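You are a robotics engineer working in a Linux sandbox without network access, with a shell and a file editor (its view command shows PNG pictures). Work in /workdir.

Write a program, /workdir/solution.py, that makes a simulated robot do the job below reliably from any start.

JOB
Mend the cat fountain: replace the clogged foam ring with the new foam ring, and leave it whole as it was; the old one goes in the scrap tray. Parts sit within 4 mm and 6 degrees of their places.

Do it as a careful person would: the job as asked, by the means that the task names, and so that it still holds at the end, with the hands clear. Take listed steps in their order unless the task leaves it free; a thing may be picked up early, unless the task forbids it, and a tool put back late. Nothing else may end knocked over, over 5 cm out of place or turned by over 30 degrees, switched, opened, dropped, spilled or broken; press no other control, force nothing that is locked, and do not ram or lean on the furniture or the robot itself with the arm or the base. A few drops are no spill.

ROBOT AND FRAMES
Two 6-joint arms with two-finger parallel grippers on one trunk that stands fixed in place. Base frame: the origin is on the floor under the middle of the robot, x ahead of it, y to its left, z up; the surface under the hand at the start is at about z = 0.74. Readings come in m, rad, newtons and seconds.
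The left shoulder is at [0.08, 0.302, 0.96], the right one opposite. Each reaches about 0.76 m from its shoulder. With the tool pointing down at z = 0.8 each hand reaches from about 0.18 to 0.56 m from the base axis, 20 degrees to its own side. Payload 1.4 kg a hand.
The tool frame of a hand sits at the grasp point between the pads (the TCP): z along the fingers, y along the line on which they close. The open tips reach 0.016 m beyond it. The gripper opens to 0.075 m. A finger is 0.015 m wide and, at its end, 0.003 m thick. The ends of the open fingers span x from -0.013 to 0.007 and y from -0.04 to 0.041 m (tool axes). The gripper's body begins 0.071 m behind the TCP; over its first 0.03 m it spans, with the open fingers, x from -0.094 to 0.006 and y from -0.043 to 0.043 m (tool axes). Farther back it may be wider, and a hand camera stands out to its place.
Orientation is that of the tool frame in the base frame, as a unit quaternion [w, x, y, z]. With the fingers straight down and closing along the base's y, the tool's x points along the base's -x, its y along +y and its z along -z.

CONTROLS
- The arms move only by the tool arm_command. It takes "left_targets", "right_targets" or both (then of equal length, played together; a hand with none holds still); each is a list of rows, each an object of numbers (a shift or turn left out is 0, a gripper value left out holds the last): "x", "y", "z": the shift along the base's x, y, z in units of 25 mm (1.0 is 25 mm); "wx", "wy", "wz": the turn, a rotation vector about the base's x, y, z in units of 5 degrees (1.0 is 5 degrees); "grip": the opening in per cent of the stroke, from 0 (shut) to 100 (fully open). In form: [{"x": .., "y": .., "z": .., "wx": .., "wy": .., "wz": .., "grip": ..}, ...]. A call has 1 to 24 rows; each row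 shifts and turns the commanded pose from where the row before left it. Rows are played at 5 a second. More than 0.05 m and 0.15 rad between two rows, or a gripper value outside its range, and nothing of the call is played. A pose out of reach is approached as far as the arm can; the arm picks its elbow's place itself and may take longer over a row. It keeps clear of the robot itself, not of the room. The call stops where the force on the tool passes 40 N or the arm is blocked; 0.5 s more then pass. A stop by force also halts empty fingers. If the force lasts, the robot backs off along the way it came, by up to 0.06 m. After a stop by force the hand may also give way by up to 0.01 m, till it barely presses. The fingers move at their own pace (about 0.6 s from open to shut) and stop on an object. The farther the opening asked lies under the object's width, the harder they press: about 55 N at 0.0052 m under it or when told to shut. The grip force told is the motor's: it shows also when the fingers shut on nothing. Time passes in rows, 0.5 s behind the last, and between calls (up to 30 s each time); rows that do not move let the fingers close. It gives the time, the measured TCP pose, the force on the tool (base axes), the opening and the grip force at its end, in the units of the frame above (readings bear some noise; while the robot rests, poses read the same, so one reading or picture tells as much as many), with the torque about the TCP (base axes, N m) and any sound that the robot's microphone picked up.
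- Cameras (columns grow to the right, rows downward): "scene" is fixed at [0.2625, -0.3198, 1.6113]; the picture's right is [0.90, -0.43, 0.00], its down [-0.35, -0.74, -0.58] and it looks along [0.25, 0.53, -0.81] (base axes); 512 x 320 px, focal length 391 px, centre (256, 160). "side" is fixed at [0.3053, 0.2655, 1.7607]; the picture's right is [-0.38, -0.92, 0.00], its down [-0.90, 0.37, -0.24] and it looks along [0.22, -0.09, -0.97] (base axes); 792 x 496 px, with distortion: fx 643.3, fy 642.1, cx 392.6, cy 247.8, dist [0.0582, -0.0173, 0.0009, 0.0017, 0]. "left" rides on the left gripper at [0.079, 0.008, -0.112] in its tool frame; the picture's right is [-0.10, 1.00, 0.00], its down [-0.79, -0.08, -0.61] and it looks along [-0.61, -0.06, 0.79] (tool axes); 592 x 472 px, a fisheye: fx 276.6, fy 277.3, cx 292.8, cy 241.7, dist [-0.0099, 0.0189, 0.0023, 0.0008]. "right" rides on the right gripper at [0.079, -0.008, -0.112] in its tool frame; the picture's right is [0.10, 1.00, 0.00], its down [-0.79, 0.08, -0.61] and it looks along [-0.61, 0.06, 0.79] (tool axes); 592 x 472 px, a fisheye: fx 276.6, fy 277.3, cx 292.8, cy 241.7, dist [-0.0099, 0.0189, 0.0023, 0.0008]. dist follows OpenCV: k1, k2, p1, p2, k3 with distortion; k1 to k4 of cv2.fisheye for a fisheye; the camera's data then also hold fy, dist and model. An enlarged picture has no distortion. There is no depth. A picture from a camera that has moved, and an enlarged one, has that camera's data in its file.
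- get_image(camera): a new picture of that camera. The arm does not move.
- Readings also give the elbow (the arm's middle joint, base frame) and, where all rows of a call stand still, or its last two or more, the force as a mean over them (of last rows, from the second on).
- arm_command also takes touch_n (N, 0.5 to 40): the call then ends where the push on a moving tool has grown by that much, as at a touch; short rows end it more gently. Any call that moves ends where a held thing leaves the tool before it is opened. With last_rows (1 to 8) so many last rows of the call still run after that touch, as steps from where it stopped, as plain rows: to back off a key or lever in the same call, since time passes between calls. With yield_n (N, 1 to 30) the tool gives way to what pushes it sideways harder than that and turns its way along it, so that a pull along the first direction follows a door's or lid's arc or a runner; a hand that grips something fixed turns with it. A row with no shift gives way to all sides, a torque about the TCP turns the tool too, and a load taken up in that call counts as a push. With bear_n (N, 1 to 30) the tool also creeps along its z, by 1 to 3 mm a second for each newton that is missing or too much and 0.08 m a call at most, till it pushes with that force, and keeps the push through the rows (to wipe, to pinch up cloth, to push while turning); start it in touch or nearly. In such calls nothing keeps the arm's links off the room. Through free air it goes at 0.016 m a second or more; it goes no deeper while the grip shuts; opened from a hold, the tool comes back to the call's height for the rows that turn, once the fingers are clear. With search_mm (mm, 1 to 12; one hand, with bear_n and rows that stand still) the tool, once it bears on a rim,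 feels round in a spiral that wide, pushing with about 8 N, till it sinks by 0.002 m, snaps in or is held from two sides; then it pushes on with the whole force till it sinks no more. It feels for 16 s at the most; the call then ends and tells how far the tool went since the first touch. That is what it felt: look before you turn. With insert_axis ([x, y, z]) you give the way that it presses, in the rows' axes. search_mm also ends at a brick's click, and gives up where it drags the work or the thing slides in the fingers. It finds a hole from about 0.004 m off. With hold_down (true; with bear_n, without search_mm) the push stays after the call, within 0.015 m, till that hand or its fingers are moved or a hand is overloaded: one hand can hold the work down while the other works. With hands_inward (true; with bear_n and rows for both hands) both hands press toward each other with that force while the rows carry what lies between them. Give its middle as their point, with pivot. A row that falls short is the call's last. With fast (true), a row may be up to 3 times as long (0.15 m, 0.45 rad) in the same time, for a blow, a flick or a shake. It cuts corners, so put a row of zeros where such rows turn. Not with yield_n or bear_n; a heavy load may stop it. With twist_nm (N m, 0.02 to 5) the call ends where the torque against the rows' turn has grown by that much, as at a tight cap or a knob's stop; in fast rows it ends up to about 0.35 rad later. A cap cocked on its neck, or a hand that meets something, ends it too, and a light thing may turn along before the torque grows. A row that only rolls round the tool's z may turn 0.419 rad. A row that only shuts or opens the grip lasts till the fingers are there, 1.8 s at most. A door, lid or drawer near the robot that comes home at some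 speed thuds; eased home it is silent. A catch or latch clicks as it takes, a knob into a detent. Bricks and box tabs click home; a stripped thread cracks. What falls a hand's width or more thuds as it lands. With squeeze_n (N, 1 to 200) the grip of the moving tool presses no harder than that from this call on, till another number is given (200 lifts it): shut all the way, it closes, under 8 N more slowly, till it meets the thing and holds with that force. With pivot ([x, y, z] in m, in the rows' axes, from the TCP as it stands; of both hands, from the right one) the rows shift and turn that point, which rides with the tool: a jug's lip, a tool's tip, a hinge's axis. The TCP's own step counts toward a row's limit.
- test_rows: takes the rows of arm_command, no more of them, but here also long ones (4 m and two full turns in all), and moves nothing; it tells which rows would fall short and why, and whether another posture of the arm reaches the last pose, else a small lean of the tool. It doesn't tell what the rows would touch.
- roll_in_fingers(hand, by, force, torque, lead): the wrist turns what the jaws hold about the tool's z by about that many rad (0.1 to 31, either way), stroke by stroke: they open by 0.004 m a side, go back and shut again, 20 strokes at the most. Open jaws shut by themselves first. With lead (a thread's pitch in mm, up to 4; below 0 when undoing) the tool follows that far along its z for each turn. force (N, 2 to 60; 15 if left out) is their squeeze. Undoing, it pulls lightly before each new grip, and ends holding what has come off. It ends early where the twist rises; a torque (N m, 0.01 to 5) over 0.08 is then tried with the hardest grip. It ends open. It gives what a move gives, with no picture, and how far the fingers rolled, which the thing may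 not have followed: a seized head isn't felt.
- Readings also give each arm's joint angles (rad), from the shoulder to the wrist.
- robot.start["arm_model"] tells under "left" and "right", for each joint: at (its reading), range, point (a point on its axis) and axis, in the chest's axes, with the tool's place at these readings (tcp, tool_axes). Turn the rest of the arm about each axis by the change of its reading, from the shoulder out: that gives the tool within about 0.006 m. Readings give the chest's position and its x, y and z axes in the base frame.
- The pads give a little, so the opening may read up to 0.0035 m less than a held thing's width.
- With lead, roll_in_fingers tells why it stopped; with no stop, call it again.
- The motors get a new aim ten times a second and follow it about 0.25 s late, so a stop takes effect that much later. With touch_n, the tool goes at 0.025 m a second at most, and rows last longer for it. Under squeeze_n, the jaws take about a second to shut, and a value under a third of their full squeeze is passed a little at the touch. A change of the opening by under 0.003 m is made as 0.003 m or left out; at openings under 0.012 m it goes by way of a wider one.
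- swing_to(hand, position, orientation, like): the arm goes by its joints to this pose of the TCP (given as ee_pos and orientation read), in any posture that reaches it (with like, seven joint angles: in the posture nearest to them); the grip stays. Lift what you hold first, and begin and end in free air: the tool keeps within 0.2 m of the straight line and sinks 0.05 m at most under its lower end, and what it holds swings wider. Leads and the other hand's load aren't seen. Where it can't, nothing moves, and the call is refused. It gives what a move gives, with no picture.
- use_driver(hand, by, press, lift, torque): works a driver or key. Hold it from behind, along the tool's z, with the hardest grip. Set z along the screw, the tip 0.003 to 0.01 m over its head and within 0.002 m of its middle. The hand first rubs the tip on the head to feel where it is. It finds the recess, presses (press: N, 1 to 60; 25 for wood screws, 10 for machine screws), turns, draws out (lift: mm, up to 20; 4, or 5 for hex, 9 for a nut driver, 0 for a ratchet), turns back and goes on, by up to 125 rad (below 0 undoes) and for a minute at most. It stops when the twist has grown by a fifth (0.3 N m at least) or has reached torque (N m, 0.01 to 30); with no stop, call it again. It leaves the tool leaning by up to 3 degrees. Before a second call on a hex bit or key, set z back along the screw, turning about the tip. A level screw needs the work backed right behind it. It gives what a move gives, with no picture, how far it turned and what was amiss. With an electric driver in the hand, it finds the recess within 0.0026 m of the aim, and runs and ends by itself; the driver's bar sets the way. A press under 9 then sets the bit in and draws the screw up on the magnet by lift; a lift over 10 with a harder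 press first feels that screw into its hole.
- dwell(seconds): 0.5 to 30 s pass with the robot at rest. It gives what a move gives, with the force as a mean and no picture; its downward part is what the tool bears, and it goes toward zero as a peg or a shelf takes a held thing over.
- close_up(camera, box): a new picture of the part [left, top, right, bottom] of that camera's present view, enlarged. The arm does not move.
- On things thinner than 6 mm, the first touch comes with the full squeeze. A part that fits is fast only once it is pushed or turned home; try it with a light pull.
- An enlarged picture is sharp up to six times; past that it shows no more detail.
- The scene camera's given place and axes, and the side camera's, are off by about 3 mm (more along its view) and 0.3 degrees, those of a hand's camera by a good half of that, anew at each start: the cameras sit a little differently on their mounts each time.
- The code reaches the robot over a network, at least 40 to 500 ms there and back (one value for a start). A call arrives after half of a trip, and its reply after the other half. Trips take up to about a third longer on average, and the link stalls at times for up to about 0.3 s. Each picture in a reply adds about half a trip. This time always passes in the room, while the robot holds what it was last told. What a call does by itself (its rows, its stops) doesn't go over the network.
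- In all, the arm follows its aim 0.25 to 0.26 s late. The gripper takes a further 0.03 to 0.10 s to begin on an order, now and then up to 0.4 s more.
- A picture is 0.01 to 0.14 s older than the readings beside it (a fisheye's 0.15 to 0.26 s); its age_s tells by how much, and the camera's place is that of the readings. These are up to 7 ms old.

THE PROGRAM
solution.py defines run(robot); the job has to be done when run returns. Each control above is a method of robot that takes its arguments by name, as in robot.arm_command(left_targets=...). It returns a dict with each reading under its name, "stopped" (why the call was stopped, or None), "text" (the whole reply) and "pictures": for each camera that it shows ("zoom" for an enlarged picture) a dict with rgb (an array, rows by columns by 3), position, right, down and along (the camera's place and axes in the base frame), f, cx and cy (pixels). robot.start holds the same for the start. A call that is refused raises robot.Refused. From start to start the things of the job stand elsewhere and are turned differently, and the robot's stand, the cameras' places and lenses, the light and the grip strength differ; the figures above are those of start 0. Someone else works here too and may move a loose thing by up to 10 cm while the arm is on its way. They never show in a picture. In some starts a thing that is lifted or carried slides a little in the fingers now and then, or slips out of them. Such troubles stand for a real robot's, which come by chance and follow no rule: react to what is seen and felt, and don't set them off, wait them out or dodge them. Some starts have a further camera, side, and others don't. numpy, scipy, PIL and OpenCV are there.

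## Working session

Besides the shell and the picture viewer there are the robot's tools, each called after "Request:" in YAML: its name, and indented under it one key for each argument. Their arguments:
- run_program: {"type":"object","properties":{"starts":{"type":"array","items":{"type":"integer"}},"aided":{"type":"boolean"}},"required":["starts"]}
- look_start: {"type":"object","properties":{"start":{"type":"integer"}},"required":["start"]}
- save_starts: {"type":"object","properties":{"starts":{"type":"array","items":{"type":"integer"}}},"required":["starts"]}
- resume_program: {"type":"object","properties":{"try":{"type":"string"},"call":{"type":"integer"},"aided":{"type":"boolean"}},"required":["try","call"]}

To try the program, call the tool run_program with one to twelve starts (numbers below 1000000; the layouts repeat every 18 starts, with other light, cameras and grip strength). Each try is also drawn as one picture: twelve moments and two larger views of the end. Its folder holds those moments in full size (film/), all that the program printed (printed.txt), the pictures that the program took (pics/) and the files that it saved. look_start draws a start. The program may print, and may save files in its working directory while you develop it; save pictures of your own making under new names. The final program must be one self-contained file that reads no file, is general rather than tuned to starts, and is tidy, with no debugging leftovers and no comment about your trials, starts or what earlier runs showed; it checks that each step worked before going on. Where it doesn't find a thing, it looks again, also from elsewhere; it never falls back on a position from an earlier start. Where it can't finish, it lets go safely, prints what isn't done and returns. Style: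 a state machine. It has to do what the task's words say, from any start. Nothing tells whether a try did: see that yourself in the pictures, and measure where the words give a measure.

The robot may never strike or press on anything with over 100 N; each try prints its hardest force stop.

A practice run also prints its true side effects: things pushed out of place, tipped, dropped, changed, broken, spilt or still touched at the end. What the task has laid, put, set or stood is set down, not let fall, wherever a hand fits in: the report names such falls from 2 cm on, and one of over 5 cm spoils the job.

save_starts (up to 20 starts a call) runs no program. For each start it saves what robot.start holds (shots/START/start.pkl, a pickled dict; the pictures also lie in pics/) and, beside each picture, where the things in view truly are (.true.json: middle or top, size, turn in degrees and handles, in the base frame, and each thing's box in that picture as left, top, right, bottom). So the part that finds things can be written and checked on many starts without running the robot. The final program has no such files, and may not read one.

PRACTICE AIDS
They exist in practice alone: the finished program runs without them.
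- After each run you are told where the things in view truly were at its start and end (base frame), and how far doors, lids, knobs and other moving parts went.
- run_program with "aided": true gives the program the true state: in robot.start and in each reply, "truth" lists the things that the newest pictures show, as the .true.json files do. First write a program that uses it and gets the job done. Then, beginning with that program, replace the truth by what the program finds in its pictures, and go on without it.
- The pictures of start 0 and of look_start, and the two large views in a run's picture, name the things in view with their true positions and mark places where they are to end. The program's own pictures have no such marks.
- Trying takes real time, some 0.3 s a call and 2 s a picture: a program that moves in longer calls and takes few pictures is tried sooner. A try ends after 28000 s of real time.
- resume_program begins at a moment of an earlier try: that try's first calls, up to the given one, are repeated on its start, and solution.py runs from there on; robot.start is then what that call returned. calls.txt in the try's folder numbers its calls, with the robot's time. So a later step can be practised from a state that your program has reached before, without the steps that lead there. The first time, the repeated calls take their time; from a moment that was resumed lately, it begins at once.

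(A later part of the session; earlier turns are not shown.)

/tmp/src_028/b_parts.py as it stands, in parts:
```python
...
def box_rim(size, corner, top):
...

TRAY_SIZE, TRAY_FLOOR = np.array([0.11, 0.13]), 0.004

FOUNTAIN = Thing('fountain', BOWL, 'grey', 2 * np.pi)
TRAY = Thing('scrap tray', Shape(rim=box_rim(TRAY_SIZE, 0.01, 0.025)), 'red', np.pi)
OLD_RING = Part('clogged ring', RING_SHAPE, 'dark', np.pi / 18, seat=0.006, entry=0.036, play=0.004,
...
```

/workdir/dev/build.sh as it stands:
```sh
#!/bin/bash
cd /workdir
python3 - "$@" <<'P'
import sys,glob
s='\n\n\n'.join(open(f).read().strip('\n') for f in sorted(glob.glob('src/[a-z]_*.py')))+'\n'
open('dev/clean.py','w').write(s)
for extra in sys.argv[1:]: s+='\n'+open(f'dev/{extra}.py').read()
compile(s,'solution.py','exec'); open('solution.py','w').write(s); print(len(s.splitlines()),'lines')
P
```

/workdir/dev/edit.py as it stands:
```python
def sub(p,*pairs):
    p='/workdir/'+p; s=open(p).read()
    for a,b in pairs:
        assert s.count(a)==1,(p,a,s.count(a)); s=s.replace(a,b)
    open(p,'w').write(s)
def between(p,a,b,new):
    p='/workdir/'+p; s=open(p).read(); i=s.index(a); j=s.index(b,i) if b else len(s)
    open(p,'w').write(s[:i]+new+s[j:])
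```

View /workdir/pics/a.png

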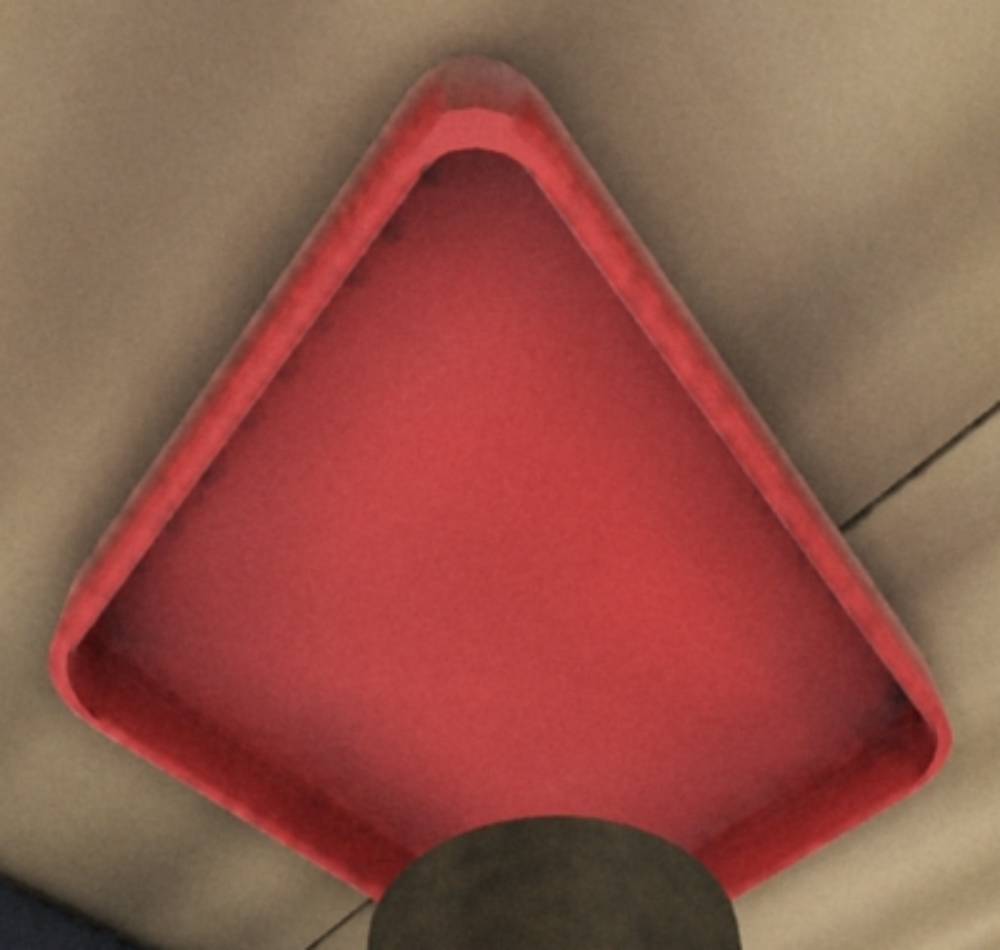

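```bash
cd /workdir && python3 - <<'E'
exec(open('dev/edit.py').read())
sub('src/b_parts.py',
("TRAY_SIZE, TRAY_FLOOR = np.array([0.11, 0.13]), 0.004\n","TRAY_SIZE, TRAY_FLOOR, TRAY_WALL = np.array([0.11, 0.13]), 0.004, 0.003\n"),
("box_rim(TRAY_SIZE, 0.01, 0.025)","box_rim(TRAY_SIZE - TRAY_WALL, 0.009, 0.025)"))
E
dev/build.sh probe
```

```text
2112 lines
```

Request:
run_program:
  starts: [133,135,136,137,140,141]
  aided: true

```text
start 133: the program ran to its end; ended at 589 s after 477 calls; force stops 0; side effects: none; picture: runs/033_start133/film.png
truly, at the start (base frame, m): cat fountain bowl middle [0.562, 0.282, 0.789], turned -112.0 degrees; new foam ring middle [0.444, -0.021, 0.754], turned -119.0 degrees; fountain top middle [0.562, 0.282, 0.812], turned -112.0 degrees; daisy spout middle [0.562, 0.282, 0.839], turned -112.0 degrees; scrap top [0.575, -0.01, 0.744], turned -90.0 degrees; label middle [0.529, -0.2, 0.815], turned -90.0 degrees; scrap tray middle [0.575, -0.01, 0.752], turned -90.0 degrees; label feeder middle [0.566, -0.2, 0.777], turned -90.0 degrees
truly, at the end (base frame, m): cat fountain bowl middle [0.562, 0.282, 0.789], turned -112.0 degrees; new foam ring middle [0.563, 0.283, 0.76], turned -78.0 degrees; fountain top middle [0.561, 0.283, 0.812], turned -112.0 degrees; daisy spout middle [0.562, 0.282, 0.839], turned -112.0 degrees; clogged foam ring middle [0.579, -0.012, 0.758], turned -141.0 degrees; scrap top [0.575, -0.01, 0.744], turned -90.0 degrees; mailer left front ear middle [0.393, -0.437, 0.741], turned to -0.0 degrees (shut 90.0, open 0.0); mailer left inner wall middle [0.49, -0.346, 0.741], turned to 0.0 degrees (shut 90.0, open 0.0); mailer left wall top middle [0.49, -0.385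, 0.741], turned to -0.0 degrees (shut 90.0, open 0.0); mailer front wall middle [0.392, -0.56, 0.741], turned to 0.0 degrees (shut 90.0, open 0.0); mailer left outer wall middle [0.49, -0.425, 0.741], turned to 0.0 degrees (shut 90.0, open 0.0); label middle [0.529, -0.2, 0.815], turned -90.0 degrees; mailer middle [0.49, -0.56, 0.741], turned -90.0 degrees; label feeder middle [0.566, -0.2, 0.777], turned -90.0 degrees; mailer left back ear middle [0.587, -0.437, 0.741], turned to 0.0 degrees (shut 90.0, open 0.0); mailer right front ear middle [0.393, -0.683, 0.741], turned to -0.0 degrees (shut 90.0, open 0.0)
truly, parts that move: mailer left front ear turns from 90 (shut) to 0 (open) degrees: -0 at the start, -0 to -0 on the way, -0 at the end; mailer front wall turns from 90 (shut) to 0 (open) degrees: 0 at the start, 0 to 0 on the way, 0 at the end; mailer left inner wall turns from 90 (shut) to 0 (open) degrees: 0 at the start, 0 to 0 on the way, 0 at the end; mailer left wall top turns from 90 (shut) to 0 (open) degrees: -0 at the start, -0 to -0 on the way, -0 at the end; mailer left outer wall turns from 90 (shut) to 0 (open) degrees: 0 at the start, 0 to 0 on the way, 0 at the end; mailer right front ear turns from 90 (shut) to 0 (open) degrees: -0 at the start, -0 to -0 on the way, -0 at the end; mailer right outer wall turns from 90 (shut) to 0 (open) degrees: 0 at the start, 0 to 0 on the way, 0 at the end; mailer left back ear turns from 90 (shut) to 0 (open) degrees: 0 at the start, 0 to 0 on the way, 0 at the end
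The fountain is mended and the clogged ring is in the scrap tray.

start 135: the program ran to its end; ended at 540 s after 466 calls; force stops 0; side effects: none; picture: runs/033_start135/film.png
truly, at the start (base frame, m): cat fountain bowl middle [0.553, 0.237, 0.789], turned -32.0 degrees; new foam ring middle [0.388, -0.01, 0.754], turned -23.0 degrees; fountain top middle [0.553, 0.237, 0.812], turned -32.0 degrees; daisy spout middle [0.553, 0.237, 0.839], turned -32.0 degrees; scrap top [0.525, -0.01, 0.744], turned -90.0 degrees; label middle [0.479, -0.2, 0.815], turned -90.0 degrees; scrap tray middle [0.525, -0.01, 0.752], turned -90.0 degrees; label feeder middle [0.516, -0.2, 0.777], turned -90.0 degrees; mailer left inner wall middle [0.44, -0.346, 0.741], turned to 0.0 degrees (shut 90.0, open 0.0)
truly, at the end (base frame, m): cat fountain bowl middle [0.553, 0.237, 0.789], turned -32.0 degrees; new foam ring middle [0.553, 0.238, 0.76], turned 8.0 degrees; fountain top middle [0.552, 0.238, 0.812], turned -32.0 degrees; daisy spout middle [0.553, 0.237, 0.839], turned -33.0 degrees; clogged foam ring middle [0.531, -0.015, 0.758], turned -59.0 degrees; scrap top [0.526, -0.011, 0.744], turned -90.0 degrees; mailer left front ear middle [0.343, -0.437, 0.741], turned to -0.0 degrees (shut 90.0, open 0.0); mailer left inner wall middle [0.44, -0.346, 0.741], turned to 0.0 degrees (shut 90.0, open 0.0); mailer left wall top middle [0.44, -0.385, 0.741], turned to -0.0 degrees (shut 90.0, open 0.0); mailer left outer wall middle [0.44, -0.425, 0.741], turned to 0.0 degrees (shut 90.0, open 0.0); label middle [0.479, -0.2, 0.815], turned -90.0 degrees; mailer front wall middle [0.342, -0.56, 0.741], turned to 0.0 degrees (shut 90.0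, open 0.0); label feeder middle [0.516, -0.2, 0.777], turned -90.0 degrees; mailer middle [0.44, -0.56, 0.741], turned -90.0 degrees; mailer left back ear middle [0.537, -0.437, 0.741], turned to 0.0 degrees (shut 90.0, open 0.0); mailer right front ear middle [0.343, -0.683, 0.741], turned to -0.0 degrees (shut 90.0, open 0.0)
truly, parts that move: mailer left inner wall turns from 90 (shut) to 0 (open) degrees: 0 at the start, 0 to 0 on the way, 0 at the end; mailer left front ear turns from 90 (shut) to 0 (open) degrees: -0 at the start, -0 to -0 on the way, -0 at the end; mailer left wall top turns from 90 (shut) to 0 (open) degrees: -0 at the start, -0 to -0 on the way, -0 at the end; mailer left outer wall turns from 90 (shut) to 0 (open) degrees: 0 at the start, 0 to 0 on the way, 0 at the end; mailer front wall turns from 90 (shut) to 0 (open) degrees: 0 at the start, 0 to 0 on the way, 0 at the end; mailer left back ear turns from 90 (shut) to 0 (open) degrees: 0 at the start, 0 to 0 on the way, 0 at the end; mailer right front ear turns from 90 (shut) to 0 (open) degrees: -0 at the start, -0 to -0 on the way, -0 at the end; mailer right outer wall turns from 90 (shut) to 0 (open) degrees: 0 at the start, 0 to 0 on the way, 0 at the end
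The fountain is mended and the clogged ring is in the scrap tray.

start 136: the program ran to its end; ended at 574 s after 582 calls; force stops 1, the hardest at 40 N; side effects: none; picture: runs/033_start136/film.png
truly, at the start (base frame, m): cat fountain bowl middle [0.537, 0.163, 0.789], turned -65.0 degrees; new foam ring middle [0.431, -0.03, 0.754], turned 63.0 degrees; fountain top middle [0.537, 0.163, 0.812], turned -65.0 degrees; daisy spout middle [0.537, 0.163, 0.839], turned -65.0 degrees; scrap top [0.525, -0.16, 0.744], turned -90.0 degrees; scrap tray middle [0.525, -0.16, 0.752], turned -90.0 degrees; label middle [0.479, -0.35, 0.815], turned -90.0 degrees; label feeder middle [0.516, -0.35, 0.777], turned -90.0 degrees
truly, at the end (base frame, m): cat fountain bowl middle [0.535, 0.163, 0.789], turned -65.0 degrees; new foam ring middle [0.536, 0.163, 0.76], turned 90.0 degrees; fountain top middle [0.534, 0.163, 0.812], turned -65.0 degrees; daisy spout middle [0.535, 0.163, 0.839], turned -64.0 degrees; clogged foam ring middle [0.509, -0.146, 0.758], turned -94.0 degrees; scrap top [0.524, -0.157, 0.744], turned -90.0 degrees; label middle [0.479, -0.35, 0.815], turned -90.0 degrees; mailer left inner wall middle [0.44, -0.496, 0.741], turned to 0.0 degrees (shut 90.0, open 0.0); label feeder middle [0.516, -0.35, 0.777], turned -90.0 degrees; mailer left front ear middle [0.343, -0.587, 0.741], turned to -0.0 degrees (shut 90.0, open 0.0); mailer left wall top middle [0.44, -0.535, 0.741], turned to -0.0 degrees (shut 90.0, open 0.0); mailer left outer wall middle [0.44, -0.575, 0.741], turned to 0.0 degrees (shut 90.0, open 0.0); scrap tray middle [0.524, -0.157, 0.752], turned -90.0 degrees
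truly, parts that move: mailer left inner wall turns from 90 (shut) to 0 (open) degrees: 0 at the start, 0 to 0 on the way, 0 at the end; mailer left front ear turns from 90 (shut) to 0 (open) degrees: -0 at the start, -0 to -0 on the way, -0 at the end; mailer left wall top turns from 90 (shut) to 0 (open) degrees: -0 at the start, -0 to -0 on the way, -0 at the end; mailer left outer wall turns from 90 (shut) to 0 (open) degrees: 0 at the start, 0 to 0 on the way, 0 at the end; mailer front wall turns from 90 (shut) to 0 (open) degrees: 0 at the start, 0 to 0 on the way, 0 at the end; mailer left back ear turns from 90 (shut) to 0 (open) degrees: 0 at the start, 0 to 0 on the way, 0 at the end; mailer right front ear turns from 90 (shut) to 0 (open) degrees: -0 at the start, -0 to -0 on the way, -0 at the end; mailer back wall turns from 90 (shut) to 0 (open) degrees: -0 at the start, -0 to -0 on the way, -0 at the end
#255 fit new ring TROUBLE the new ring sticks on its way down
#284 fit new ring TROUBLE the new ring sticks on its way down
#542 press  TROUBLE the daisy did not snap home
The fountain is mended and the clogged ring is in the scrap tray.

start 137: the program ran to its end; ended at 1073 s after 654 calls; force stops 0; side effects: cf spout on the floor; picture: runs/033_start137/film.png
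truly, at the start (base frame, m): cat fountain bowl middle [0.536, 0.091, 0.789], turned -91.0 degrees; new foam ring middle [0.374, -0.009, 0.754], turned -155.0 degrees; fountain top middle [0.536, 0.091, 0.812], turned -91.0 degrees; daisy spout middle [0.536, 0.091, 0.839], turned -91.0 degrees; scrap top [0.575, -0.11, 0.744], turned -90.0 degrees; label middle [0.529, -0.3, 0.815], turned -90.0 degrees; scrap tray middle [0.575, -0.11, 0.752], turned -90.0 degrees; label feeder middle [0.566, -0.3, 0.777], turned -90.0 degrees
truly, at the end (base frame, m): cat fountain bowl middle [0.53, 0.093, 0.789], turned -91.0 degrees; fountain top middle [0.53, 0.093, 0.812], turned -91.0 degrees; daisy spout middle [0.543, 0.155, 0.016], turned 76.0 degrees; clogged foam ring middle [0.56, -0.098, 0.758], turned -112.0 degrees; scrap top [0.575, -0.11, 0.744], turned -90.0 degrees; mailer left front ear middle [0.393, -0.537, 0.741], turned to -0.0 degrees (shut 90.0, open 0.0); label middle [0.529, -0.3, 0.815], turned -90.0 degrees; mailer left inner wall middle [0.49, -0.446, 0.741], turned to 0.0 degrees (shut 90.0, open 0.0); mailer left wall top middle [0.49, -0.485, 0.741], turned to -0.0 degrees (shut 90.0, open 0.0); mailer left outer wall middle [0.49, -0.525, 0.741], turned to 0.0 degrees (shut 90.0, open 0.0); label feeder middle [0.566, -0.3, 0.777], turned -90.0 degrees; mailer front wall middle [0.392, -0.66, 0.741], turned to 0.0 degrees (shut 90.0, open 0.0)
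truly, parts that move: mailer left front ear turns from 90 (shut) to 0 (open) degrees: -0 at the start, -0 to -0 on the way, -0 at the end; mailer left inner wall turns from 90 (shut) to 0 (open) degrees: 0 at the start, 0 to 0 on the way, 0 at the end; mailer left wall top turns from 90 (shut) to 0 (open) degrees: -0 at the start, -0 to -0 on the way, -0 at the end; mailer left outer wall turns from 90 (shut) to 0 (open) degrees: 0 at the start, 0 to 0 on the way, 0 at the end; mailer front wall turns from 90 (shut) to 0 (open) degrees: 0 at the start, 0 to 0 on the way, 0 at the end; mailer right front ear turns from 90 (shut) to 0 (open) degrees: -0 at the start, -0 to -0 on the way, -0 at the end; mailer left back ear turns from 90 (shut) to 0 (open) degrees: 0 at the start, 0 to 0 on the way, 0 at the end; mailer left lid wing turns from 90 (shut) to 0 (open) degrees: 0 at the start, 0 to 0 on the way, 0 at the end
#102 take top TROUBLE the fingers have lost their hold
#134 take top TROUBLE no way was found to move the top
#149 take top TROUBLE no way was found to move the top
#164 take top TROUBLE no way was found to move the top
#303 scrap clogged ring TROUBLE  1 (left hand): the held thing left the tool; the commanded 
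Given up, because the daisy is not found. Not done: fit the daisy, press the daisy home.

start 140: the program ran to its end; ended at 527 s after 461 calls; force stops 0; side effects: none; picture: runs/033_start140/film.png
truly, at the start (base frame, m): cat fountain bowl middle [0.541, 0.165, 0.789], turned -42.0 degrees; new foam ring middle [0.481, -0.014, 0.754], turned -121.0 degrees; fountain top middle [0.541, 0.165, 0.812], turned -42.0 degrees; daisy spout middle [0.541, 0.165, 0.839], turned -42.0 degrees; scrap top [0.575, -0.16, 0.744], turned -90.0 degrees; eye nut middle [0.406, 0.74, 0.761], turned 0.0 degrees; scrap tray middle [0.575, -0.16, 0.752], turned -90.0 degrees; rain roof middle [0.515, 0.66, 0.758], turned 0.0 degrees; label middle [0.529, -0.35, 0.815], turned -90.0 degrees
truly, at the end (base frame, m): cat fountain bowl middle [0.54, 0.164, 0.789], turned -42.0 degrees; new foam ring middle [0.54, 0.165, 0.76], turned -99.0 degrees; fountain top middle [0.539, 0.165, 0.812], turned -42.0 degrees; daisy spout middle [0.54, 0.164, 0.839], turned -42.0 degrees; clogged foam ring middle [0.554, -0.147, 0.758], turned -69.0 degrees; scrap top [0.575, -0.159, 0.744], turned -90.0 degrees; label middle [0.529, -0.35, 0.815], turned -90.0 degrees; mailer left front ear middle [0.393, -0.587, 0.741], turned to -0.0 degrees (shut 90.0, open 0.0); mailer left inner wall middle [0.49, -0.496, 0.741], turned to 0.0 degrees (shut 90.0, open 0.0); label feeder middle [0.566, -0.35, 0.777], turned -90.0 degrees; mailer left wall top middle [0.49, -0.535, 0.741], turned to -0.0 degrees (shut 90.0, open 0.0); mailer left outer wall middle [0.49, -0.575, 0.741], turned to 0.0 degrees (shut 90.0, open 0.0)
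truly, parts that move: mailer left front ear turns from 90 (shut) to 0 (open) degrees: -0 at the start, -0 to -0 on the way, -0 at the end; mailer left inner wall turns from 90 (shut) to 0 (open) degrees: 0 at the start, 0 to 0 on the way, 0 at the end; mailer left wall top turns from 90 (shut) to 0 (open) degrees: -0 at the start, -0 to -0 on the way, -0 at the end; mailer left outer wall turns from 90 (shut) to 0 (open) degrees: 0 at the start, 0 to 0 on the way, 0 at the end; mailer front wall turns from 90 (shut) to 0 (open) degrees: 0 at the start, 0 to 0 on the way, 0 at the end; mailer left back ear turns from 90 (shut) to 0 (open) degrees: 0 at the start, 0 to 0 on the way, 0 at the end
The fountain is mended and the clogged ring is in the scrap tray.

start 141: the program ran to its end; ended at 568 s after 575 calls; force stops 0; side effects: none; picture: runs/033_start141/film.png
truly, at the start (base frame, m): cat fountain bowl middle [0.547, 0.368, 0.789], turned -140.0 degrees; new foam ring middle [0.486, 0.129, 0.754], turned -52.0 degrees; fountain top middle [0.547, 0.368, 0.812], turned -140.0 degrees; daisy spout middle [0.547, 0.368, 0.839], turned -140.0 degrees; scrap top [0.625, -0.01, 0.744], turned -90.0 degrees; label middle [0.579, -0.2, 0.815], turned -90.0 degrees; scrap tray middle [0.625, -0.01, 0.752], turned -90.0 degrees
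truly, at the end (base frame, m): cat fountain bowl middle [0.546, 0.368, 0.789], turned -140.0 degrees; carbon filter middle [0.546, 0.369, 0.787], turned -140.0 degrees; fountain top middle [0.546, 0.367, 0.812], turned 121.0 degrees; daisy spout middle [0.546, 0.368, 0.839], turned -140.0 degrees; clogged foam ring middle [0.626, -0.013, 0.758], turned -177.0 degrees; scrap top [0.625, -0.01, 0.744], turned -90.0 degrees; mailer left front ear middle [0.443, -0.437, 0.741], turned to -0.0 degrees (shut 90.0, open 0.0); mailer front wall middle [0.442, -0.56, 0.741], turned to 0.0 degrees (shut 90.0, open 0.0); mailer left inner wall middle [0.54, -0.346, 0.741], turned to 0.0 degrees (shut 90.0, open 0.0); mailer left wall top middle [0.54, -0.385, 0.741], turned to -0.0 degrees (shut 90.0, open 0.0); mailer left outer wall middle [0.54, -0.425, 0.741], turned to 0.0 degrees (shut 90.0, open 0.0); label middle [0.579, -0.2, 0.815], turned -90.0 degrees
truly, parts that move: mailer left front ear turns from 90 (shut) to 0 (open) degrees: -0 at the start, -0 to -0 on the way, -0 at the end; mailer front wall turns from 90 (shut) to 0 (open) degrees: 0 at the start, 0 to 0 on the way, 0 at the end; mailer left wall top turns from 90 (shut) to 0 (open) degrees: -0 at the start, -0 to -0 on the way, -0 at the end; mailer left inner wall turns from 90 (shut) to 0 (open) degrees: 0 at the start, 0 to 0 on the way, 0 at the end; mailer left outer wall turns from 90 (shut) to 0 (open) degrees: 0 at the start, 0 to 0 on the way, 0 at the end; mailer right front ear turns from 90 (shut) to 0 (open) degrees: -0 at the start, -0 to -0 on the way, -0 at the end; mailer right outer wall turns from 90 (shut) to 0 (open) degrees: 0 at the start, 0 to 0 on the way, 0 at the end; mailer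 left back ear turns from 90 (shut) to 0 (open) degrees: 0 at the start, 0 to 0 on the way, 0 at the end
#70 take daisy TROUBLE the daisy is not found
#124 park top TROUBLE  7 (left hand): the held thing left the tool; the commanded 
#408 take top TROUBLE the fingers did not close on the top
#423 take top TROUBLE the top is not found
The fountain is mended and the clogged ring is in the scrap tray.
```

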